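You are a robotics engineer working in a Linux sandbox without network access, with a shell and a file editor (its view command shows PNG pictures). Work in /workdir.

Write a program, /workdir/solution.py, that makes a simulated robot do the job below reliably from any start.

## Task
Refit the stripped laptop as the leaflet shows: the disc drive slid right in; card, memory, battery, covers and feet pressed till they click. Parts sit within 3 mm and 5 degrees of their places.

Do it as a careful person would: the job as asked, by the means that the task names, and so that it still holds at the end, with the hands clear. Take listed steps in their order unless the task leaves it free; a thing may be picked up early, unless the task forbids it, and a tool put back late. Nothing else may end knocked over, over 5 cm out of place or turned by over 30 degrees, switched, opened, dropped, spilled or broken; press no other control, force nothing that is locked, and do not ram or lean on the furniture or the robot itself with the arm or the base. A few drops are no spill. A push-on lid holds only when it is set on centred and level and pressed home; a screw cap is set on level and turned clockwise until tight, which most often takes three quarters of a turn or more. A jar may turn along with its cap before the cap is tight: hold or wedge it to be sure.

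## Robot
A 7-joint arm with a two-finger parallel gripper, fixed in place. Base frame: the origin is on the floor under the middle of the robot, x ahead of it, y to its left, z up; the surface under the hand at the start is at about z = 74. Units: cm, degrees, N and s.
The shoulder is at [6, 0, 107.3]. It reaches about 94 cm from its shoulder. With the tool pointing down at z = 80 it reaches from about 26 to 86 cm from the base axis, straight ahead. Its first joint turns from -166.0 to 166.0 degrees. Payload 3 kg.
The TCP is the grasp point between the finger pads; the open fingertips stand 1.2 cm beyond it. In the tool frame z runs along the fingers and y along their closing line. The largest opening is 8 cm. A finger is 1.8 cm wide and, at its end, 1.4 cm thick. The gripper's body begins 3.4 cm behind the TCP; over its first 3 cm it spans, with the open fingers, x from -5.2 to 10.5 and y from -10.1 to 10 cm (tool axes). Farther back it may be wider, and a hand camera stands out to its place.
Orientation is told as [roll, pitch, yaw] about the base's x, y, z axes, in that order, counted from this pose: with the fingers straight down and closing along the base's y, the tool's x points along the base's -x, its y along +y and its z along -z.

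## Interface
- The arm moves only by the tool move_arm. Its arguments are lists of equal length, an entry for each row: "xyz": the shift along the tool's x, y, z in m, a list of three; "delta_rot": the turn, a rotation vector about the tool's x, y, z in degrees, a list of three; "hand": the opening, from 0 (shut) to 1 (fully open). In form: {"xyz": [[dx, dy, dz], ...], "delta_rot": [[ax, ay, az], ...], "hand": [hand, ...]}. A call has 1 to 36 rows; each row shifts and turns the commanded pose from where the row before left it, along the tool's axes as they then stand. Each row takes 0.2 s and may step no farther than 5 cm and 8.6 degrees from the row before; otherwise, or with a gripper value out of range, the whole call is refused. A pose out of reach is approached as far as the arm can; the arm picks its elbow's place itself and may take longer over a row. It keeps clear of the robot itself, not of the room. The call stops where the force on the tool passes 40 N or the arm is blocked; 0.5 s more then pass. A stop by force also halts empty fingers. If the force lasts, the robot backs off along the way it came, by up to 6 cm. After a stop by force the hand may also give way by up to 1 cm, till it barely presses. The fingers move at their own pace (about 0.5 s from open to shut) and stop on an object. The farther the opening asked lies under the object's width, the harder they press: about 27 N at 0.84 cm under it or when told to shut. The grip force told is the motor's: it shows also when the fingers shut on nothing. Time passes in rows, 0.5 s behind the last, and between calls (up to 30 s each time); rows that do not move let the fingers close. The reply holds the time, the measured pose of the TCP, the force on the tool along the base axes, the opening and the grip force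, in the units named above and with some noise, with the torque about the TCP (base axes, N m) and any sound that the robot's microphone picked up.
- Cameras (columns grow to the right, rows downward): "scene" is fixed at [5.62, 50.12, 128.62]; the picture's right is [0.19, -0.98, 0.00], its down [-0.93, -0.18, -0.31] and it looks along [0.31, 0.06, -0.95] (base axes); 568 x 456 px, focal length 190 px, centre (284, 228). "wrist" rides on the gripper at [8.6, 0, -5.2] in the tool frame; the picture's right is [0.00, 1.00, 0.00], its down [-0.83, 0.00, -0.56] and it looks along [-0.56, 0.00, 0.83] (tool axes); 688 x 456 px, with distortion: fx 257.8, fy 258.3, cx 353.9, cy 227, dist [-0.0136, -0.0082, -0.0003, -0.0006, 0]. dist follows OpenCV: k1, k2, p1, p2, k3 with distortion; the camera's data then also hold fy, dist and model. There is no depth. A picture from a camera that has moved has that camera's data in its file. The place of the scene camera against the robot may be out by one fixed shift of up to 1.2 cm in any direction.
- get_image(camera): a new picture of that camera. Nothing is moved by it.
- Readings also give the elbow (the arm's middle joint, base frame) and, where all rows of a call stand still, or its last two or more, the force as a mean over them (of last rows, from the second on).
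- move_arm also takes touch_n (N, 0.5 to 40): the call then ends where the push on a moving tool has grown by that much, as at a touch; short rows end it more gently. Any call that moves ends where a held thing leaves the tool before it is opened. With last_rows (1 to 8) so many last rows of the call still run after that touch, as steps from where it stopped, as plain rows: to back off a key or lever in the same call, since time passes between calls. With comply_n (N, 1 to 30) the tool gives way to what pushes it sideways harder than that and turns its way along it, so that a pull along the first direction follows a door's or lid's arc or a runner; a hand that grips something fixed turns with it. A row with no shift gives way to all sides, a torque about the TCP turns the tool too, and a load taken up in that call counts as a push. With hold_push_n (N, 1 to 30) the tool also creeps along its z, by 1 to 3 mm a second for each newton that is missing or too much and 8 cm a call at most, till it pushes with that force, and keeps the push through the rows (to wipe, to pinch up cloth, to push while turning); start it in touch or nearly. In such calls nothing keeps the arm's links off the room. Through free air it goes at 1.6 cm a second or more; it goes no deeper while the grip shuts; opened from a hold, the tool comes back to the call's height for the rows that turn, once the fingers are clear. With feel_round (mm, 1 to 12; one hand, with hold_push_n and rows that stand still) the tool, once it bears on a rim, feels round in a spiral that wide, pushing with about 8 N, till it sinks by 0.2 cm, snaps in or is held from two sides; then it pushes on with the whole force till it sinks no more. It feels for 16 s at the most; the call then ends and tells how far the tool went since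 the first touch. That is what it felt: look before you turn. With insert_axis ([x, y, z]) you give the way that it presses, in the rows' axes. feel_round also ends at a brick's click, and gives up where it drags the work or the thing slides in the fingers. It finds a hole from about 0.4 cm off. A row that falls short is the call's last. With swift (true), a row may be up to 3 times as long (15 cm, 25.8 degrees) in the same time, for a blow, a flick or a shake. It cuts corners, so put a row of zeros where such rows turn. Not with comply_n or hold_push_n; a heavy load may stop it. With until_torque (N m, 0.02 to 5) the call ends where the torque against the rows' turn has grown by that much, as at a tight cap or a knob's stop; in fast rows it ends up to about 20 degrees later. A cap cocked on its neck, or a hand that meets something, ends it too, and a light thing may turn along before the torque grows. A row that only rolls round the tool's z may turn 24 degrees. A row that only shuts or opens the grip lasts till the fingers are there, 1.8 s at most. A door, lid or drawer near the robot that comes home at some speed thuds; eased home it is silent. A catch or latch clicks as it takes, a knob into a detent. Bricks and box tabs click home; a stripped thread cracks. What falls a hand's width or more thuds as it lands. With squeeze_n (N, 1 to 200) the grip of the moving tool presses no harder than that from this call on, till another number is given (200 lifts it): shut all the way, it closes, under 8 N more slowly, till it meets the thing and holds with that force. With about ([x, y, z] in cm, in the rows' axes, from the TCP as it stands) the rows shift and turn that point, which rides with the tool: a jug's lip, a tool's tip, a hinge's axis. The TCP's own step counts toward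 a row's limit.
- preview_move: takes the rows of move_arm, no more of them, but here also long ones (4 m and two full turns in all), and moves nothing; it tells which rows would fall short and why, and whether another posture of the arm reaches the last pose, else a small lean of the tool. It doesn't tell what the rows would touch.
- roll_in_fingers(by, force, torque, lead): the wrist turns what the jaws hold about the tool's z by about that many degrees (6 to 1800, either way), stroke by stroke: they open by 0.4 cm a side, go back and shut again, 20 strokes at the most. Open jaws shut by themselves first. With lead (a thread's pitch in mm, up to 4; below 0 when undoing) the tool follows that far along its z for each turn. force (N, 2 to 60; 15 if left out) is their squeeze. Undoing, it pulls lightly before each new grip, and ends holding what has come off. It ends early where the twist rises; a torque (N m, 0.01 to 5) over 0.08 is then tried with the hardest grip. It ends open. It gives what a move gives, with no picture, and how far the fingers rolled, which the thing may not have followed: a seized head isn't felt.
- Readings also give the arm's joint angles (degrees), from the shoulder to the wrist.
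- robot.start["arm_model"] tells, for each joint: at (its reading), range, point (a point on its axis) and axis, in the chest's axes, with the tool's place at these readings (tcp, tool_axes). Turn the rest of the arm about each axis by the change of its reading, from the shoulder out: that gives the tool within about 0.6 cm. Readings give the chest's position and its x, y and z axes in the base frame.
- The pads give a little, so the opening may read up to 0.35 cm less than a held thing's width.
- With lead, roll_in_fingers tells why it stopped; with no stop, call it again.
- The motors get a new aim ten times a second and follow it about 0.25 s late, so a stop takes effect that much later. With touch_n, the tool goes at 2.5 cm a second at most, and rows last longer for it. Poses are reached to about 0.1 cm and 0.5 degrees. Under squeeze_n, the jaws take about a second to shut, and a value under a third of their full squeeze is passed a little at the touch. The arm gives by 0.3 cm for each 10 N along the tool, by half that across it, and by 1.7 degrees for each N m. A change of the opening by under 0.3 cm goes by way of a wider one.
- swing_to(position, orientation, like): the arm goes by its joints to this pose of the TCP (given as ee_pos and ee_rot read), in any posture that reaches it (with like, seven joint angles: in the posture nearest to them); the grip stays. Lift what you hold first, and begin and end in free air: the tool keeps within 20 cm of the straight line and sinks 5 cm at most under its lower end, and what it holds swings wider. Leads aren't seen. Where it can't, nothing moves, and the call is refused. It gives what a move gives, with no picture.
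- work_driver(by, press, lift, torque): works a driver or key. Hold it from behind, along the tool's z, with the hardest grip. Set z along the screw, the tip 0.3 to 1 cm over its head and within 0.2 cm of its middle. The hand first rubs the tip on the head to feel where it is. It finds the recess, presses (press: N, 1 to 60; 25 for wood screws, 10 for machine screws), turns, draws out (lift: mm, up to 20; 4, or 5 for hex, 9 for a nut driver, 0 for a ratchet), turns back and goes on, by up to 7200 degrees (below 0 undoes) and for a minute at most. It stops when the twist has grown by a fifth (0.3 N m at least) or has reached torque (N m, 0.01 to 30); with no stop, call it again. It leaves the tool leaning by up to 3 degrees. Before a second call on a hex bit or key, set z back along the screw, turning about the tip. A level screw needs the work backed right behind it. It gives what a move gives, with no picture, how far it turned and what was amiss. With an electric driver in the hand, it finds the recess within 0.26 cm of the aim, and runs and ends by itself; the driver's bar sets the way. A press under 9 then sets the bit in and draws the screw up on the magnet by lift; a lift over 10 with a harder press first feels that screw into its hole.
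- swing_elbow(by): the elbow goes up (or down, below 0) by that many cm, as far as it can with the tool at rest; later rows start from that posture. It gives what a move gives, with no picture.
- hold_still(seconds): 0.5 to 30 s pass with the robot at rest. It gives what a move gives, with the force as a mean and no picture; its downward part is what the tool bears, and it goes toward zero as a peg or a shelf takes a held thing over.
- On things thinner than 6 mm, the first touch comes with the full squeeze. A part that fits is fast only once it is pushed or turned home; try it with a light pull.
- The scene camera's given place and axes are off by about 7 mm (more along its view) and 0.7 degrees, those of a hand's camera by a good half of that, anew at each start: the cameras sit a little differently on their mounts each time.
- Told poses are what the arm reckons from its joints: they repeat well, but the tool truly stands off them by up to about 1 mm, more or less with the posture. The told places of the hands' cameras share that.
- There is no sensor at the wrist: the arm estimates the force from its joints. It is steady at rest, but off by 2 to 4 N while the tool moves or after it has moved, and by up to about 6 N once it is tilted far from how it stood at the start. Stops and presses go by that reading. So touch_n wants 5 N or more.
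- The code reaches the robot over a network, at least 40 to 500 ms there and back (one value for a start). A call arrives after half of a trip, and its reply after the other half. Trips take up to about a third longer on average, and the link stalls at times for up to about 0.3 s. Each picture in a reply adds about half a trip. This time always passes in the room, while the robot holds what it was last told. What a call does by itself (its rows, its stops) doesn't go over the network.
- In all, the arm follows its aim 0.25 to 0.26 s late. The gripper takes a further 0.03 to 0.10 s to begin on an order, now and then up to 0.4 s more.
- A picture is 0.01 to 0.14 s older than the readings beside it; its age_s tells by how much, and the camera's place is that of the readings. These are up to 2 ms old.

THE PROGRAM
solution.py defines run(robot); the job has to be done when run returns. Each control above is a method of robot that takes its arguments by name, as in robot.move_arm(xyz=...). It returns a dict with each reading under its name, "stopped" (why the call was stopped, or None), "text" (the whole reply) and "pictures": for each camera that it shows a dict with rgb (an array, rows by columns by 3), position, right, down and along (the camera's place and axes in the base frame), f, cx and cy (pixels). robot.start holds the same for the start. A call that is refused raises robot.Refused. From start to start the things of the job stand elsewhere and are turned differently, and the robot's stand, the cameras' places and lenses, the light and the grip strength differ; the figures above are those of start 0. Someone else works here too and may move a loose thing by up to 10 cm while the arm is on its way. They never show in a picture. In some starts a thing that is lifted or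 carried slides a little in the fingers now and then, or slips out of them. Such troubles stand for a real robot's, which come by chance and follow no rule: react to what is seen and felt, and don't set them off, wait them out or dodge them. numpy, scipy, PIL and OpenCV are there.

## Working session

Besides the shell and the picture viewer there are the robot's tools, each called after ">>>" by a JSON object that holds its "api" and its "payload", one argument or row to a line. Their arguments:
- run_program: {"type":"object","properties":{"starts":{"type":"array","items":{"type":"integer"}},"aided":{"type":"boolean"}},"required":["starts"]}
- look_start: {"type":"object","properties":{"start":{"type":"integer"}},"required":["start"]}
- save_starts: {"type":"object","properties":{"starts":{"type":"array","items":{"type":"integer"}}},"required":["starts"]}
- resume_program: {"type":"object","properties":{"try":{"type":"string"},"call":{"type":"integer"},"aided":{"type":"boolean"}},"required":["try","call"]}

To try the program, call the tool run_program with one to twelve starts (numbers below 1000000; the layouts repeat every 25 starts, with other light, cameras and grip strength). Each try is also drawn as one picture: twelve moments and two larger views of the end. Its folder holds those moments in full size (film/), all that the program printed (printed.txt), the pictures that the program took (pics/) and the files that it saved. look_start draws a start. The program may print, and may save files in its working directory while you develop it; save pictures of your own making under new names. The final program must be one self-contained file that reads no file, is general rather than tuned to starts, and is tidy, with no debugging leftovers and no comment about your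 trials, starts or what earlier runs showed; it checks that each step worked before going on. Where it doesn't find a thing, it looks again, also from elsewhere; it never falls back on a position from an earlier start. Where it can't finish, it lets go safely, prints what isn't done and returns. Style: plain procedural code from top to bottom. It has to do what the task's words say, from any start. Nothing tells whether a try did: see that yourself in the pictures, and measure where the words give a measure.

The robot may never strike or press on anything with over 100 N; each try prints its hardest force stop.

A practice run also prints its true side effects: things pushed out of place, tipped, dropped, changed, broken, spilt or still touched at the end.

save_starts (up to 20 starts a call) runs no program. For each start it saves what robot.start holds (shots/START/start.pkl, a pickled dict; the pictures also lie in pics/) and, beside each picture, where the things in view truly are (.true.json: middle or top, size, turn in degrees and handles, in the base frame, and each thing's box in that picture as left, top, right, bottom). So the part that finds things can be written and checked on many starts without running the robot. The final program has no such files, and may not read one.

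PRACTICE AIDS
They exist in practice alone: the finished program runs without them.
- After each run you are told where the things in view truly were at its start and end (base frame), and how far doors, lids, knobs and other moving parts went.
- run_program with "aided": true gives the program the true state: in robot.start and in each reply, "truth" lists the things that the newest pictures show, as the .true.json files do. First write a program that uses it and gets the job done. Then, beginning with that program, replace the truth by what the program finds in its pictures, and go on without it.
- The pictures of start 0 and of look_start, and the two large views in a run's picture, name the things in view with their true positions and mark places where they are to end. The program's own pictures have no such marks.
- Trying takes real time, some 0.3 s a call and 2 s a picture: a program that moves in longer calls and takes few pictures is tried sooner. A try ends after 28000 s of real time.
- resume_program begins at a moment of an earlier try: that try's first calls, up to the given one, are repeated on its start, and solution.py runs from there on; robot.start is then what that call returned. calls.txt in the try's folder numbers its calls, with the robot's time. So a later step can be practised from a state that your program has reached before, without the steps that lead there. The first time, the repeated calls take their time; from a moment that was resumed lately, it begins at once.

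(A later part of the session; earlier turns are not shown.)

View /workdir/dev/a.png

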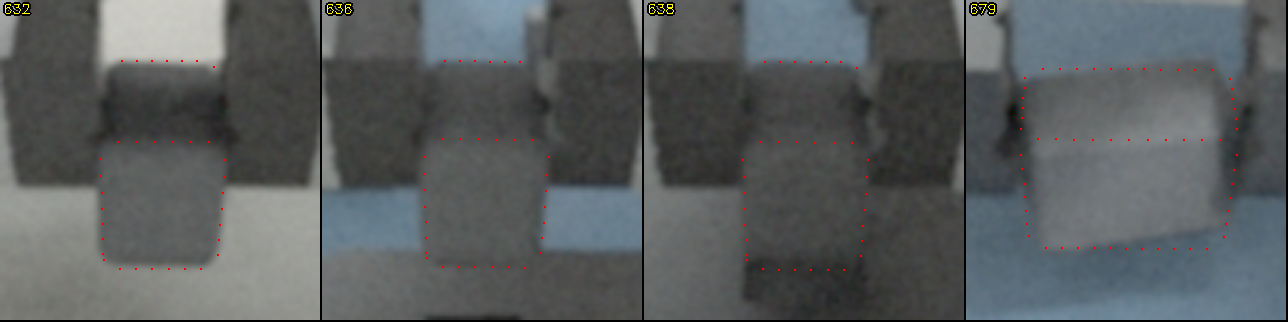

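```bash
cd /workdir && wc -l src/*.py && cat src/00_head.py src/10_shapes.py
```

```text
   70 src/00_head.py
  224 src/10_shapes.py
   96 src/20_vision.py
  175 src/25_colour.py
  310 src/30_motion.py
  235 src/40_find.py
  180 src/50_pick.py
  115 src/60_place.py
   89 src/70_drive.py
   16 src/90_run.py
 1510 total
"""Refits the stripped laptop in the order of its leaflet.

Lengths are in cm, angles in degrees, and poses are 4 x 4 matrices in the base frame. The laptop's frame lies on the
bench under its middle, with x to the right and y toward the battery bay, as in the leaflet's view from above. A part's
frame lies in its underside and has the laptop's axes once the part is fitted.
"""
import cv2
import numpy as np
from scipy.spatial.transform import Rotation

BENCH = 74.0  # the height of the bench, roughly
TRIES = 8  # for each part


# ---------------------------------------------------------------- poses

def pose(position=(0, 0, 0), yaw=0.0):
    T = turn([0, 0, yaw])
    T[:3, 3] = position
    return T


def turn(vector, about=(0, 0, 0)):
    T = np.eye(4)
    T[:3, :3] = cv2.Rodrigues(np.radians(np.asarray(vector, float)))[0]
    T[:3, 3] = about - T[:3, :3] @ about
    return T


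def inverse(T):
    return np.linalg.inv(T)


def apply(T, points):
    return np.asarray(points, float) @ T[:3, :3].T + T[:3, 3]


def raised(T, height):
    return pose([0, 0, height]) @ T


def wrap(angle, period=360.0):
    return (angle + period / 2) % period - period / 2


def yaw_of(T):
    return np.degrees(np.arctan2(T[1, 0] - T[0, 1], T[0, 0] + T[1, 1]))


def tilt_of(T):
    return np.degrees(np.arccos(np.clip(T[2, 2], -1, 1)))


def gap(A, B):
    """The shift and the rotation vector, along the base axes, that lead from pose A to pose B."""
    return np.r_[B[:3, 3] - A[:3, 3], Rotation.from_matrix(B[:3, :3] @ A[:3, :3].T).as_rotvec(degrees=True)]


def moved(T, step):
    return pose(step[:3]) @ turn(step[3:], T[:3, 3]) @ T


def length(vector):
    return float(np.linalg.norm(vector))


def grid(*ticks):
    return np.stack(np.meshgrid(*ticks), -1).reshape(-1, len(ticks))


# ---------------------------------------------------------------- shapes

COLOURS = ("dark", "print", "light", "metal", "green", "gold", "copper", "blue", "grey", "colourless")


def rectangle(x0, x1, y0, y1):
    return [(x0, y0), (x1, y0), (x1, y1), (x0, y1)]


def circle(x, y, radius):
    return [(x + radius * np.cos(a), y + radius * np.sin(a)) for a in np.arange(20) * np.pi / 10]


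def line(*points):
    return [("edge", a, b) for a, b in zip(points, points[1:])]


def outline(corners, z):
    return line(*[(x, y, z) for x, y in corners + corners[:1]])


def paint(corners, z, colour):
    return [("face", corners, z, colour)] if colour else []


def patch(corners, z, colour):
    return outline(corners, z) + paint(corners, z, colour)


def solid(x0, x1, y0, y1, z0, z1):
    return [("solid", (min(x0, x1), min(y0, y1), z0), (max(x0, x1), max(y0, y1), z1))]


def box(x0, x1, y0, y1, z0, z1, colour):
    corners = rectangle(x0, x1, y0, y1)
    uprights = [("edge", (x, y, z0), (x, y, z1)) for x, y in corners if z1 - z0 > 0.7]
    return solid(x0, x1, y0, y1, z0, z1) + patch(corners, z1, colour) + outline(corners, z0) + uprights


def colour_spots(faces):
    """Groups of spots, round a thing and then on each of its colours as seen from above: points, colour and weight."""
    corners = np.concatenate([face[0] for face in faces])
    rim = float(np.clip(0.12 * np.ptp(corners, axis=0).min(), 0.6, 2.0))
    low, scale = corners.min(0) - 2 * rim, 12 / rim
    labels = np.zeros(((corners.max(0) + 2 * rim - low) * scale).astype(int)[::-1], np.uint8)
    for number, face in enumerate(faces):
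        cv2.fillPoly(labels, [np.round((face[0] - low) * scale).astype(np.int32)], number + 1)
    even = cv2.morphologyEx(labels, cv2.MORPH_GRADIENT, np.ones((3, 3))) == 0
    colours = np.array([-1] + [COLOURS.index(face[2]) for face in faces])[labels]
    heights = np.array([faces[0][1]] + [face[1] for face in faces])[labels]
    groups = []
    for colour in np.unique(colours):
        y, x = np.nonzero(even & (colours == colour) & (cv2.dilate(labels, np.ones((25, 25))) > 0))
        points = np.c_[low + np.c_[x, y] / scale, heights[y, x]]
        groups.append((np.random.default_rng(0).permutation(points)[:int(np.clip(len(x) ** 0.5, 10, 48))], colour, len(x) ** 0.3))
    total = sum(weight for _, _, weight in groups[1:])
    return [(groups[0][0], COLOURS.index(faces[0][2]), 0.7)] + [(p, c, weight / total) for p, c, weight in groups[1:]]


def shape(pieces, spacing=0.2):
    """Points along a thing's edges, the boxes that make its bulk, and spots of its colours."""
    points, tangents, lines = [], [], []
    for number, (_, a, b) in enumerate(p for p in pieces if p[0] == "edge"):
        along = np.subtract(b, a)
        count = max(1, int(min(length(along) / spacing, 8 + length(along) / spacing / 3)))
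        points += [a + along * (i + 1) / (count + 1) for i in range(count)]
        tangents += [along / length(along)] * count
        lines += [number] * count
    faces = [p[1:] for p in pieces if p[0] == "face"]
    return {"points": np.array(points).reshape(-1, 3), "tangents": np.array(tangents).reshape(-1, 3),
            "lines": np.array(lines, int), "spots": colour_spots(faces) if faces else None,
            "solids": np.array([p[1:] for p in pieces if p[0] == "solid"], float).reshape(-1, 2, 3)}


def laptop_pieces():
    top, ledge = 3.2, 2.95
    pieces = paint(rectangle(-16.7, 16.7, -11.4, 11.4), top, "dark") + solid(-16.66, 16.66, -11.38, 11.38, 0, 1.38)
    pieces += line((-16.67, -10.4, top), (-16.67, 10.4, top)) + line((16.67, -10.4, top), (16.67, 10.4, top))
    pieces += line((-15.7, -11.38, top), (15.7, -11.38, top)) + line((-10.2, 11.38, 1.38), (10.2, 11.38, 1.38))
    pieces += solid(-16.66, -2.9, -11.38, 5.2, 1, top) + solid(16.1, 16.66, -11.38, 5.2, 1, top)
    pieces += line(*[(-16.67, y, z) for y, z in ((-10.05, 1.47), (-10.05, 2.85), (2.85, 2.85), (2.85, 1.47), (-10.05, 1.47))])
    pieces += solid(-2.9, 16.1, -11.1, 4.9, 1, 1.7) + solid(-1.26, 2.86, -0.85, 3.25, 1, 1.96) + solid(4.65, 7.95, -2, 1.4, 1, 2.2)
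    pieces += solid(-2.9, -2.6, -11.1, 4.9, 1, ledge) + solid(15.8, 16.1, -11.1, 4.9, 1, ledge)
    for y0, y1, inner0, inner1 in ((-11.38, -11.1, -11.38, -10.8), (-2.9, -2.5, -3.2, -2.2), (4.9, 5.2, 4.6, 5.2)):
        pieces += solid(-2.9, 16.1, y0, y1, 1, top) + solid(-2.9, 16.1, inner0, inner1, 1, ledge)
    for s in (-1, 1):
        rim = [(15.7, 11.38), (10.25, 11.38), (10.25, 6.62), (2.2, 6.62), (2.2, 5.2), (0, 5.2)]
        pieces += line(*[(s * x, y, top) for x, y in rim])
        pieces += solid(s * 10.25, s * 16.66, 5.2, 11.38, 1, top) + solid(s * 2.2, s * 10.25, 5.2, 6.62, 1, top)
        pieces += outline(rectangle(s * 12.27, s * 14.73, 8.07, 9.53), top)
    for y0, y1 in ((-11.1, -2.9), (-2.5, 4.9)):
        pieces += outline(rectangle(-2.9, 16.1, y0, y1), top)
        pieces += patch(rectangle(-2.6, 15.8, y0 + 0.3, y1 - 0.3), ledge, "blue")
    pieces += patch(rectangle(-13.12, -7.3, -8.71, -6.47), 3.24, "light")
    pieces += patch(rectangle(-1.26, 2.86, -0.85, 3.25), 2.23, "light")
    pieces += patch(rectangle(5.2, 7.4, -1.5, 0.9), 2.2, "dark") + line((4.6, 1.47, 2.46), (8.0, 1.47, 2.46))
    for s in (-1, 1):
        pieces += solid(0.8 + s * 1.8, 0.8 + s * 2.06, -0.85, 3.25, 1.7, 2.23)
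        pieces += solid(4.6, 8.0, s * 1.57 - 0.3, s * 1.77 - 0.3, 1.7, 2.46)
        for t in (-1, 1):
            pieces += solid(0.8 + s * 1.1, 0.8 + s * 2.06, 1.2 + t * 1.8, 1.2 + t * 2.05, 1.7, 2.23)
            pieces += solid(6.3 + s * 1.42, 6.3 + s * 1.65, t * 1.05 - 0.3, t * 1.57 - 0.3, 1.7, 2.55)
    for x in (0.6, 5.2):
        pieces += patch(rectangle(x - 1.0, x + 1.3, -10.0, -4.0), 2.31, "dark") + solid(x - 1.8, x + 1.8, -10.5, -3.5, 1, 2.3)
        pieces += line((x - 1.33, -10, 2.32), (x - 1.33, -4, 2.32)) + line((x - 1.8, -8.7, 2.3), (x - 1.8, -5.3, 2.3))
        pieces += solid(x - 1.8, x + 1.8, -10.68, -10.45, 1.7, 2.75) + solid(x - 1.8, x + 1.8, -3.55, -3.32, 1.7, 2.75)
    pieces += patch(rectangle(8.4, 14.8, -9.3, -4.7), 2.06, "dark") + solid(7.42, 7.62, -9.9, -4.1, 1.7, 2.55)
    return pieces


def leaflet_pieces():
    """The leaflet's lowest row of pictures, in the plane of its sheet."""
    pieces = paint(rectangle(-21, 21, 0, 9.4), 0, "dark") + patch(rectangle(-21, 21, 0, 9.4), 0, "light")
    pieces += outline(rectangle(-20.1, -12.1, 0.85, 9.4), 0) + outline(rectangle(4.2, 20.2, 0.85, 9.4), 0)
    pieces += patch([(-18.2, 1.6), (-12.6, 3.2), (-14, 6.5), (-19.7, 4.9)], 0, "metal")
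    pieces += patch([(-7.3, 1.2), (1.5, 3.8), (-0.7, 8.7), (-9.5, 6.2)], 0, "dark")
    return pieces + patch(rectangle(7.2, 17.3, 1.3, 8.0), 0, "dark") + solid(-21.5, 21.5, -1, 12, -0.1, 0)


def memory_pieces():
    pieces = box(-1.5, 1.5, -3.38, 3.38, 0, 0.26, "green") + paint(rectangle(-1.5, -1.18, -3.23, 3.23), 0.27, "gold")
    pieces += line((-1.18, -3.2, 0.27), (-1.18, 3.2, 0.27))
    for x in (-0.53, 0.76):
        for y in (-2.4, -0.9, 0.9, 2.4):
            pieces += patch(rectangle(x - 0.46, x + 0.46, y - 0.62, y + 0.61), 0.31, "dark")
    return pieces


def pipe_pieces():
    tube = [(1.5, -0.45), (2.35, -0.45), (4.4, 2.15), (8.3, 2.15), (8.3, 3.05), (3.95, 3.05), (1.9, 0.45), (1.5, 0.45)]
    pieces = box(-2.85, 2.85, -1.79, 1.79, 0.56, 0.75, "copper") + solid(-1.5, 1.5, -1.75, 1.75, 0.55, 1.12)
    pieces += line(*[(x, y, 1.12) for x, y in [(1.5, 1.75), (-1.5, 1.75), (-1.5, -1.75), (1.5, -1.75)] + tube[:4]])
    pieces += line(*[(x, y, 1.12) for x, y in tube[4:] + [(1.5, 1.75)]]) + paint(tube, 1.12, "copper")
    pieces += line((4.4, 2.15, 0.88), (8.3, 2.15, 0.88)) + line((4.4, 3.05, 0.88), (8.3, 3.05, 0.88))
    pieces += solid(4.0, 8.3, 2.15, 3.05, 0.88, 1.12) + box(8.32, 13.08, 2.1, 3.08, 0.02, 1.15, "copper")
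    return pieces + outline(circle(-2.35, 1.2, 0.27)[::2], 0.75) + outline(circle(2.35, -1.2, 0.27)[::2], 0.75)


def cover_pieces(half, vented):
    pieces = box(-9.45, 9.45, -half, half, 0, 0.2, "dark") + solid(-2.3, 2.3, -0.62, 0.62, 0.2, 1.05)
    pieces += outline(rectangle(-2.35, 2.35, -0.65, 0.65), 1.05)
    for s in (-1, 1):
        if vented:
            for y0, y1 in ((-2.5, -0.3), (0.3, 2.5)):
                pieces += paint(rectangle(s * 3.4, s * 8.6, y0, y1), 0.22, "print")
                for x in np.arange(3.5, 8.6, 2.5):
                    pieces += outline(rectangle(s * x - 0.11, s * x + 0.11, y0, y1), 0.24)
        else:
            pieces += paint(rectangle(s * 4.0, s * 8.0, -0.32, 0.32), 0.22, "print")
            pieces += line((s * 7.4, 0.34, 0.22), (s * 3.96, 0.34, 0.22), (s * 3.96, -0.34, 0.22), (s * 7.4, -0.34, 0.22))
    return pieces


def finger_pieces(opening):
    """The fingers in the tool frame: the edges of their pads that face the camera, and their bulk."""
    pieces = solid(-3.2, 2.2, -10, 10, -6, -3.9)
    for s in (-1, 1):
        y = opening / 2
        pieces += line((0.9, s * (y + 0.3), 0.94), (0.9, s * (y + 0.85), 0.94))
        pieces += line((0.9, s * (y + 0.94), 0.75), (0.9, s * (y + 0.94), -0.55))
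        pieces += line((-0.9, s * (y + 0.35), -0.57), (-0.9, s * (y + 0.8), -0.57))
        pieces += solid(-0.95, 0.95, s * (y - 0.05), s * (y + 1.5), -0.75, 1.27)
        pieces += solid(-1.1, 1.1, s * (y + 0.7), s * (y + 2.8), -3.6, -0.6)
        pieces += solid(-1.1, 1.1, s * y, s * (y + 2.8), -3.6, -2.6)
    return pieces


PIECES = {
    "laptop": laptop_pieces(),
    "leaflet": leaflet_pieces(),
    "processor": box(-1.75, 1.75, -1.75, 1.75, 0, 0.31, "green")
    + patch(rectangle(-0.9, 0.9, -0.6, 0.6), 0.35, "colourless")
    + patch([(-1.65, -1.65), (-0.79, -1.65), (-1.65, -0.79)], 0.33, "gold"),
    "fan": box(-2.36, 2.36, -2.36, 2.36, 0.05, 0.92, "dark") + paint(circle(0, 0, 1.9), 0.92, "print")
    + patch(circle(0, 0, 0.92), 1.02, "light"),
    "heat pipe": pipe_pieces(),
    "card": box(-1.35, 1.35, -1.5, 1.5, 0, 0.3, "green") + patch(rectangle(-1.1, 1.1, -0.78, 1.22), 0.32, "light")
    + paint(rectangle(-1.2, 1.2, -1.5, -1.2), 0.31, "gold") + line((-1.2, -1.2, 0.31), (1.2, -1.2, 0.31)),
    "memory": memory_pieces(),
    "disk": box(-3.89, 3.89, -2.69, 2.69, 0.04, 0.78, "metal") + patch(rectangle(-3.25, 2.35, -2.1, 2.1), 0.8, "light")
    + paint(rectangle(-2.9, 2.0, -1.8, 1.8), 0.8, "metal") + paint(rectangle(3.4, 3.9, -1.9, 1.9), 0.8, "dark")
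    + line((3.9, -1.9, 0.8), (3.4, -1.9, 0.8), (3.4, 1.9, 0.8), (3.9, 1.9, 0.8)),
    "drive": box(-6.08, 6.67, -6.38, 6.38, 0.02, 1.27, "metal") + box(-6.67, -6.1, -6.58, 6.58, 0, 1.4, "dark")
    + patch(rectangle(-2.6, 3.2, -3.92, 3.92), 1.3, "light") + paint(rectangle(-2.4, 2.8, -3.6, 3.6), 1.3, "metal")
    + patch(rectangle(0.44, 1.66, -3.58, 3.58), 1.3, "gold"),
    "vented cover": cover_pieces(3.65, True),
    "plain cover": cover_pieces(4.05, False),
    "battery": box(-10.15, 10.15, -2.3, 2.3, 0.05, 1.83, "dark") + paint(rectangle(-7.2, 0, -1.2, 1.4), 1.85, "print")
    + patch(rectangle(3.8, 6.2, -2.4, -1.5), 1.88, "light") + outline(rectangle(-7.18, -0.33, -1.3, -0.52), 1.88),
    "foot": paint(rectangle(-1.55, 1.55, -1.15, 1.15), 0.8, "grey") + box(-1.145, 1.145, -0.645, 0.645, 0.055, 1.545, None),
}
SHAPES = {name: shape(pieces) for name, pieces in PIECES.items()}

# The leaflet's steps: each part, and where its frame belongs in the laptop's.
STEPS = [("processor", (0.8, 1.2, 1.96)), ("fan", (11.4, 0.4, 1.7)), ("heat pipe", (0.8, 1.2, 1.7)),
         ("card", (6.3, -0.3, 2.2)), ("memory", (5.2, -7, 2.3)), ("memory", (0.6, -7, 2.3)),
         ("disk", (11.6, -7, 2.06)), ("drive", (-10.5, -3.6, 1.47)),
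         ("vented cover", (6.6, 1.2, 2.97)), ("plain cover", (6.6, -7, 2.97)), ("battery", (0, 9.02, 1.38)),
         ("foot", (13.5, 8.8, 2.72)), ("foot", (-13.5, 8.8, 2.72))]

# Where a part can be gripped, best first: x, y, height of the fingertips for a full grip, yaw of the hand, width there.
GRIPS = {
    "processor": [(0, 0, -0.47, 0, 3.5), (0, 0, -0.47, 90, 3.5)],
    "fan": [(0, 0, 0.12, 90, 4.8), (0, 0, 0.12, 0, 4.8)],
    "heat pipe": [(0.3, 0, 0.33, 0, 3.6), (0, -1.0, 0, 90, 5.7), (9.4, 2.6, 0.2, 0, 1.0), (12, 2.6, 0.2, 0, 1.0)],
    "card": [(0, 0, -0.46, 90, 2.7), (0, 0, -0.46, 0, 3.0)],
    "memory": [(0, 0, -0.48, 90, 3.0), (0, 0, -0.48, 0, 6.76)],
    "disk": [(0, 0, 0.05, 0, 5.4)],
    "vented cover": [(0, 0, 0.27, 0, 1.4)],
    "plain cover": [(0, 0, 0.27, 0, 1.4)],
    "battery": [(0, 0, 0.93, 0, 4.75)],
    "foot": [(0, 0, 0.62, 90, 2.4), (0, 0, 0.62, 0, 1.4)],
}

# The parts that click home.
CLICKS = ("card", "memory", "vented cover", "plain cover", "battery", "foot")

# A foot looks the same upside down, but doesn't click then.
FOOT_OVER = turn([180, 0, 0], [0, 0, 0.8])

# The turn about its upright that leaves a part looking and fitting the same.
TURNS = {"fan": 90, "vented cover": 180, "plain cover": 180, "foot": 180}
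```

```bash
cd /workdir && cat src/20_vision.py src/25_colour.py
```

```text
# ---------------------------------------------------------------- fitting shapes to the edges in pictures

def camera_of(picture):
    left, _, right = np.linalg.svd(np.array([picture["right"], picture["down"], picture["along"]]).T)
    T = pose(picture["position"])
    T[:3, :3] = left @ right
    return T


def make_view(picture):
    lens = (picture["f"], picture.get("fy", picture["f"]), picture["cx"], picture["cy"])
    return {"image": cv2.GaussianBlur(np.asarray(picture["rgb"], np.float32), (0, 0), 0.6), "lens": lens,
            "dist": np.asarray(picture.get("dist", np.zeros(5)), float), "camera": camera_of(picture), "blockers": []}


def project(view, points):
    local = (points - view["camera"][:3, 3]) @ view["camera"][:3, :3]
    depth = np.maximum(local[..., 2], 0.01)
    x, y = local[..., 0] / depth, local[..., 1] / depth
    (fx, fy, cx, cy), (k1, k2, p1, p2, k3) = view["lens"], view["dist"]
    r = np.minimum(x * x + y * y, 4.0)
    xc, yc = np.clip(x, -2, 2), np.clip(y, -2, 2)
    scale = 1 + r * (k1 + r * (k2 + r * k3))
    return np.stack([fx * (x * scale + 2 * p1 * xc * yc + p2 * (r + 2 * xc * xc)) + cx,
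                     fy * (y * scale + 2 * p2 * xc * yc + p1 * (r + 2 * yc * yc)) + cy], -1)


def sample(image, pixels):
    pixels = np.clip(pixels, -5, 2000).astype(np.float32)
    return cv2.remap(image, pixels[..., 0], pixels[..., 1], cv2.INTER_LINEAR, borderMode=cv2.BORDER_REPLICATE)


def in_sight(view, points, blockers):
    """Which points lie in the picture with no box of the blockers, pairs of shape and pose, before them."""
    pixels = project(view, points)
    seen = np.all((pixels > 4) & (pixels < np.array(view["image"].shape[1::-1]) - 5), axis=-1)
    for blocker, T in list(blockers) + view["blockers"]:
        eye = apply(inverse(T), view["camera"][:3, 3])
        rays = apply(inverse(T), points[seen]) - eye + 1e-9
        clear = np.ones(len(rays), bool)
        for low, high in blocker["solids"]:
            a, b = (low + 0.012 - eye) / rays, (high - 0.012 - eye) / rays
            enter, leave = np.minimum(a, b).max(1), np.maximum(a, b).min(1)
            clear &= (enter >= leave) | (enter > 1) | (leave < 0)
        seen[seen] = clear
    return seen


def match_edges(view, thing, T, blockers, reach):
    """For each edge point in sight: how far off the picture's edge is (px), how clear it is, and px per cm of shift."""
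    points = apply(T, thing["points"])
    seen = in_sight(view, points, [(thing, T)] + list(blockers))
    points = points[seen]
    if not len(points):
        return points, points, np.zeros(0), np.zeros(0), seen
    pixels = project(view, points)
    slopes = np.stack([project(view, points + 0.01 * axis) - pixels for axis in np.eye(3)], -1) * 100
    along = np.einsum("nij,nj->ni", slopes, thing["tangents"][seen] @ T[:3, :3].T)
    along /= np.linalg.norm(along, axis=1, keepdims=True) + 1e-9
    across = along[:, ::-1] * [1, -1]
    steps = np.arange(-np.ceil(reach) - 1.5, np.ceil(reach) + 1.6, 0.5)
    probes = pixels[:, None] + steps[:, None] * across[:, None]
    profile = sum(sample(view["image"], probes + k * along[:, None]) for k in (-3, -1.5, 0, 1.5, 3)) / 5
    strength = np.linalg.norm(profile[:, 3:] - profile[:, :-3], axis=2)
    before, peak, after = strength[:, :-2], strength[:, 1:-1], strength[:, 2:]
    offsets = steps[2:-3] + 0.25 + 0.25 * np.clip((after - before) / np.maximum(2 * peak - before - after, 1e-6), -1, 1)
    contrast = peak / (4 + 0.06 * profile.mean((1, 2)))[:, None] * ((peak >= before) & (peak > after))
    best = np.arange(len(points)), np.argmax(np.sqrt(contrast) * np.exp(-(offsets / reach) ** 2), axis=1)
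    clarity = contrast[best] ** 3 / (1 + contrast[best] ** 3)
    return points, np.einsum("ni,nij->nj", across, slopes), offsets[best], clarity, seen


def trust(offsets, clarity, reach):
    return clarity / (1 + (offsets / (0.35 * reach)) ** 2) ** 2


def fit(thing, T, views, slack, blockers=(), reaches=(5, 4, 3, 2, 2, 1.5, 1.5), axes=np.eye(3)):
    """The pose near T that lays the thing's edges on those in the views, and the share of its edges found there.

    slack tells how far T may be off: three shifts and three turns along the given axes.
    """
    basis = np.kron(np.eye(2), axes)
    prior = basis @ np.diag(1 / np.square(slack)) @ basis.T
    guess, support = T, 0.0
    for reach in reaches:
        matches = [match_edges(view, thing, T, blockers, reach)[:4] for view in views]
        points, slopes, offsets, clarity = (np.concatenate(column) for column in zip(*matches))
        if len(points) < 8:
            return guess, 0.0
        rows = np.c_[slopes, np.radians(np.cross(points - T[:3, 3], slopes))]
        weighted = rows.T * trust(offsets, clarity, reach)
        T = moved(T, np.linalg.solve(weighted @ rows + prior, weighted @ offsets + prior @ gap(T, guess)))
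        support = float(np.mean(clarity * np.exp(-offsets ** 2 / 1.5)))
    return T, support


# ---------------------------------------------------------------- finding shapes by their colours

def within(values, low, high, soft):
    return np.clip(np.minimum(values - low, high - values) / soft + 0.5, 0, 1)


def white_of(views):
    """The colour of the pale grey surfaces that fill much of the views."""
    pixels = np.concatenate([view["image"][::4, ::4].reshape(-1, 3) for view in views])
    pixels = pixels[pixels.min(1) > 0.7 * pixels.max(1)]
    low, high = np.percentile(pixels.sum(1), [72, 94])
    return np.median(pixels[(pixels.sum(1) >= low) & (pixels.sum(1) <= high)], axis=0)


def unblocked(view, blockers):
    """A mask of the pixels that no box of the blockers covers."""
    mask = np.ones(view["image"].shape[:2], np.uint8)
    for blocker, T in blockers:
        for low, high in blocker["solids"]:
            points = apply(T, grid(*[np.linspace(a, b, 2 + int((b - a) / 3)) for a, b in zip(low, high)]))
            points = points[apply(inverse(view["camera"]), points)[:, 2] > 0.5]
            if len(points):
                cv2.fillConvexPoly(mask, cv2.convexHull(project(view, points).astype(np.int32)), 0)
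    return cv2.erode(mask, np.ones((5, 5)), borderValue=0)


def without(views, blockers):
    """The views with what the blockers cover blanked out of their colour maps."""
    return [dict(view, colours=view["colours"] * unblocked(view, blockers)[..., None]) for view in views]


def dents(layer, span):
    """How deep each pixel lies in a hollow that is short in all directions: under one and a half spans."""
    small, closings = cv2.resize(layer, None, fx=0.5, fy=0.5, interpolation=cv2.INTER_AREA), []
    half = span * 3 // 8
    for x, y in np.round(circle(0, 0, half)[:10]).astype(int).tolist():
        stroke = cv2.line(np.zeros((2 * half + 1,) * 2, np.uint8), (half - x, half - y), (half + x, half + y), 1)
        closings.append(cv2.morphologyEx(small, cv2.MORPH_CLOSE, stroke | stroke[::-1, ::-1]))
    return cv2.resize(np.min(closings, axis=0) - small, layer.shape[::-1])


def classify(view, white):
    """Gives the view a map of how well each pixel suits each of the colours; its last layer tells what isn't hidden."""
    logs = np.log((view["image"] + 4) / (white + 4)).astype(np.float32)
    light, red, blue = logs.mean(2), logs[..., 0] - logs[..., 1], logs[..., 2] - logs[..., 1]
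    span = int(3.8 * view["lens"][0] / max(8, view["camera"][2, 3] - BENCH)) | 1
    pen = np.ones((span // 8 + 2 | 1,) * 2)
    blank = cv2.morphologyEx(light, cv2.MORPH_OPEN, pen)
    ground = cv2.morphologyEx(cv2.blur(light, (3, 3)), cv2.MORPH_OPEN, np.ones((span, span)))
    strokes = cv2.dilate(within(light - blank, 0.25, 9, 0.15) * within(ground, -9, -0.55, 0.2), pen)
    stands_out = np.max([within(cv2.blur(blue - 0.4 * red, (5, 5)), 0.027, 0.13, 0.025) * within(blank, -0.85, 9, 0.2),
                         within(dents(blank, span), 0.13, 9, 0.12),
                         within(dents(-blank, span), 0.12, 9, 0.12) * within(ground, -9, -0.8, 0.2)], axis=0)
    neutral = within(red, -0.13, 0.14, 0.08) * within(blue, -0.13, 0.14, 0.08)
    layers = [neutral * within(light, -9, -0.72, 0.3),
              neutral * (0.15 + 0.85 * strokes),
              within(red, -0.1, 0.14, 0.08) * within(blue, -0.24, 0.12, 0.08) * within(light, -0.42, 9, 0.3),
              neutral * within(light, -0.85, 9, 0.3),
              within(red, -9, -0.13, 0.12) * within(blue, -9, -0.08, 0.12),
              within(red, -0.08, 0.32, 0.12) * within(blue, -9, -0.27, 0.12),
              within(red, 0.22, 9, 0.14) * within(blue, -0.6, -0.02, 0.12),
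              within(red, -9, -0.13, 0.1) * within(blue, 0.11, 9, 0.08),
              neutral * within(light, -1.7, 0.1, 0.15) * stands_out,
              neutral,
              np.ones_like(light)]
    view["colours"] = (np.stack(layers, -1) * 255).astype(np.uint8) * unblocked(view, view["blockers"])[..., None]
    return view


def in_clutter(thing):
    """The shape as it is sought on other things, where one of several colours need not stand out from its surroundings."""
    return dict(thing, spots=[(*thing["spots"][0][:2], 0.06 if len(thing["spots"]) > 2 else 0.7)] + thing["spots"][1:])


def layers_at(view, points, layers):
    """The colour maps at these points, weighted by how steeply the view looks down on them."""
    rays = view["camera"][:3, 3] - points
    steepness = (rays[..., 2] / np.linalg.norm(rays, axis=-1)).astype(np.float32) ** 6
    x, y = np.moveaxis(np.clip(project(view, points) + 0.5, 0, np.array(view["image"].shape[1::-1]) - 1).astype(int), -1, 0)
    return view["colours"][y[..., None], x[..., None], layers] * steepness[..., None]


def blend(thing, shares):
    """One score from the share of each group of spots that shows its colour: the first must not, all others must."""
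    shares = [1 - shares[0]] + list(shares[1:])
    return np.exp(sum(weight * np.log(0.03 + np.clip(share, 0, 0.97)) for share, (_, _, weight) in zip(shares, thing["spots"])))


def likeness(thing, poses, views):
    """How well the views show the thing's colours at each of the poses, from 0 to 1."""
    spots = np.concatenate([points for points, _, _ in thing["spots"]])
    layers = np.array([(colour, -1) for points, colour, _ in thing["spots"] for _ in points])
    spots = spots @ poses[:, :3, :3].transpose(0, 2, 1) + poses[:, None, :3, 3]
    total = sum(layers_at(view, spots, layers) for view in views) + [0.003, 0.01]
    groups = np.split(total[..., 0] / total[..., 1], np.cumsum([len(group[0]) for group in thing["spots"]])[:-1], axis=1)
    return blend(thing, [group.mean(1) for group in groups])


def chart(views, frame, bounds, cell):
    """The colour maps of the views, laid together on the level plane of the frame."""
    x, y = np.meshgrid(np.arange(bounds[0], bounds[1], cell), np.arange(bounds[2], bounds[3], cell))
    points = apply(frame, np.stack([x, y, 0 * x], -1))
    total = sum(layers_at(view, points, np.arange(len(COLOURS) + 1)) for view in views)
    layers = total / (total[..., -1:] + 0.001)
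    return {"layers": layers.astype(np.float32), "points": points, "cell": cell, "yaw": yaw_of(frame)}


def candidates(thing, plan, count):
    """The places on a chart, best first, that look most like the thing from above, each with its score."""
    rim = thing["spots"][0][0]
    reach = np.linalg.norm(rim[:, :2], axis=1).max()
    half = int(reach / plan["cell"]) + 2
    layers = [cv2.GaussianBlur(plan["layers"][..., colour], (0, 0), 0.7) for _, colour, _ in thing["spots"]]
    layers[0] += 0.3 * (1 - plan["layers"][..., -1])
    best, best_yaw = np.zeros((2,) + layers[0].shape)
    for yaw in range(0, 360, 15 if reach < 6 else 5):
        shares = []
        for (points, _, _), layer in zip(thing["spots"], layers):
            x, y = np.round(apply(pose(yaw=yaw), points)[:, :2] / plan["cell"] + half).astype(int).T
            kernel = np.zeros((2 * half + 1, 2 * half + 1), np.float32)
            np.add.at(kernel, (y, x), 1 / len(points))
            shares.append(cv2.filter2D(layer, -1, kernel))
        score = blend(thing, shares)
        best, best_yaw = np.maximum(score, best), np.where(score > best, yaw, best_yaw)
    found = []
    for _ in range(count):
        y, x = np.unravel_index(np.argmax(best), best.shape)
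        found.append((best[y, x], pose(plan["points"][y, x] - [0, 0, rim[0, 2]], plan["yaw"] + best_yaw[y, x])))
        cv2.circle(best, (int(x), int(y)), int(max(2.5, 0.6 * reach) / plan["cell"]), -1.0, -1)
    return found


def colour_fit(thing, T, views, spread):
    """The pose at which the views best show the thing's colours, by a random search that narrows from the spread."""
    chance = np.random.default_rng(0)
    middle, scatter = np.zeros(6), np.diag(np.square(spread))
    for count in (500, 250, 250, 150, 150, 150):
        steps = chance.multivariate_normal(middle, scatter, count)
        poses = np.tile(T, (count, 1, 1))
        poses[:, :3, :3] = Rotation.from_rotvec(steps[:, 3:], degrees=True).as_matrix() @ T[:3, :3]
        poses[:, :3, 3] += steps[:, :3]
        scores = likeness(thing, poses, views) - 0.002 * np.square(steps / spread).sum(1)
        best = steps[np.argsort(-scores)[:count // 10]]
        middle, scatter = best.mean(0), 1.2 * np.cov(best.T) + 0.1 * scatter
    return moved(T, middle)


def slide(thing, T, views, spread, blockers):
    """The pose, shifted on the level by up to spread, at which most of the thing's edges show contrast; and their share."""
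    ticks = np.linspace(-spread, spread, 2 * int(spread / 0.12) + 1)
    shifts = np.stack(np.meshgrid(ticks, ticks, 0), -1).reshape(-1, 1, 3)
    total, count = np.zeros(len(shifts)), 10
    for view in views:
        points = apply(T, thing["points"])
        seen = in_sight(view, points, [(thing, T)] + list(blockers))
        if seen.any():
            points, tangents = points[seen], thing["tangents"][seen] @ T[:3, :3].T
            along = project(view, points + 0.01 * tangents) - project(view, points)
            across = 1.5 * along[:, ::-1] * [1, -1] / (np.linalg.norm(along, axis=1, keepdims=True) + 1e-9)
            pixels = project(view, points + shifts)
            one, other = sample(view["image"], pixels + across), sample(view["image"], pixels - across)
            contrast = np.square(one - other).sum(2) / (8 + 0.06 * (one + other).mean(2)) ** 2
            total, count = total + (contrast / (1 + contrast)).sum(1), count + len(points)
    return pose(shifts[np.argmax(total), 0]) @ T, total.max() / count


def best_fit(thing, guesses, views, slack, blockers=()):
    """The best edge fit from any of the guesses: its pose, its support, and the likeness of its colours."""
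    guesses = sorted((slide(thing, T, views, slack[0], blockers) for T in guesses), key=lambda guess: -guess[1])
    fits = [fit(thing, T, views, slack, blockers, reaches=(6, 5, 4, 3, 2, 1.5)) for T, _ in guesses[:6]]
    colours = likeness(thing, np.array([T for T, _ in fits]), views)
    best = int(np.argmax([support for _, support in fits] + colours))
    return *fit(thing, fits[best][0], views, slack, blockers, reaches=(3, 2, 1.5, 1.5)), colours[best]
```

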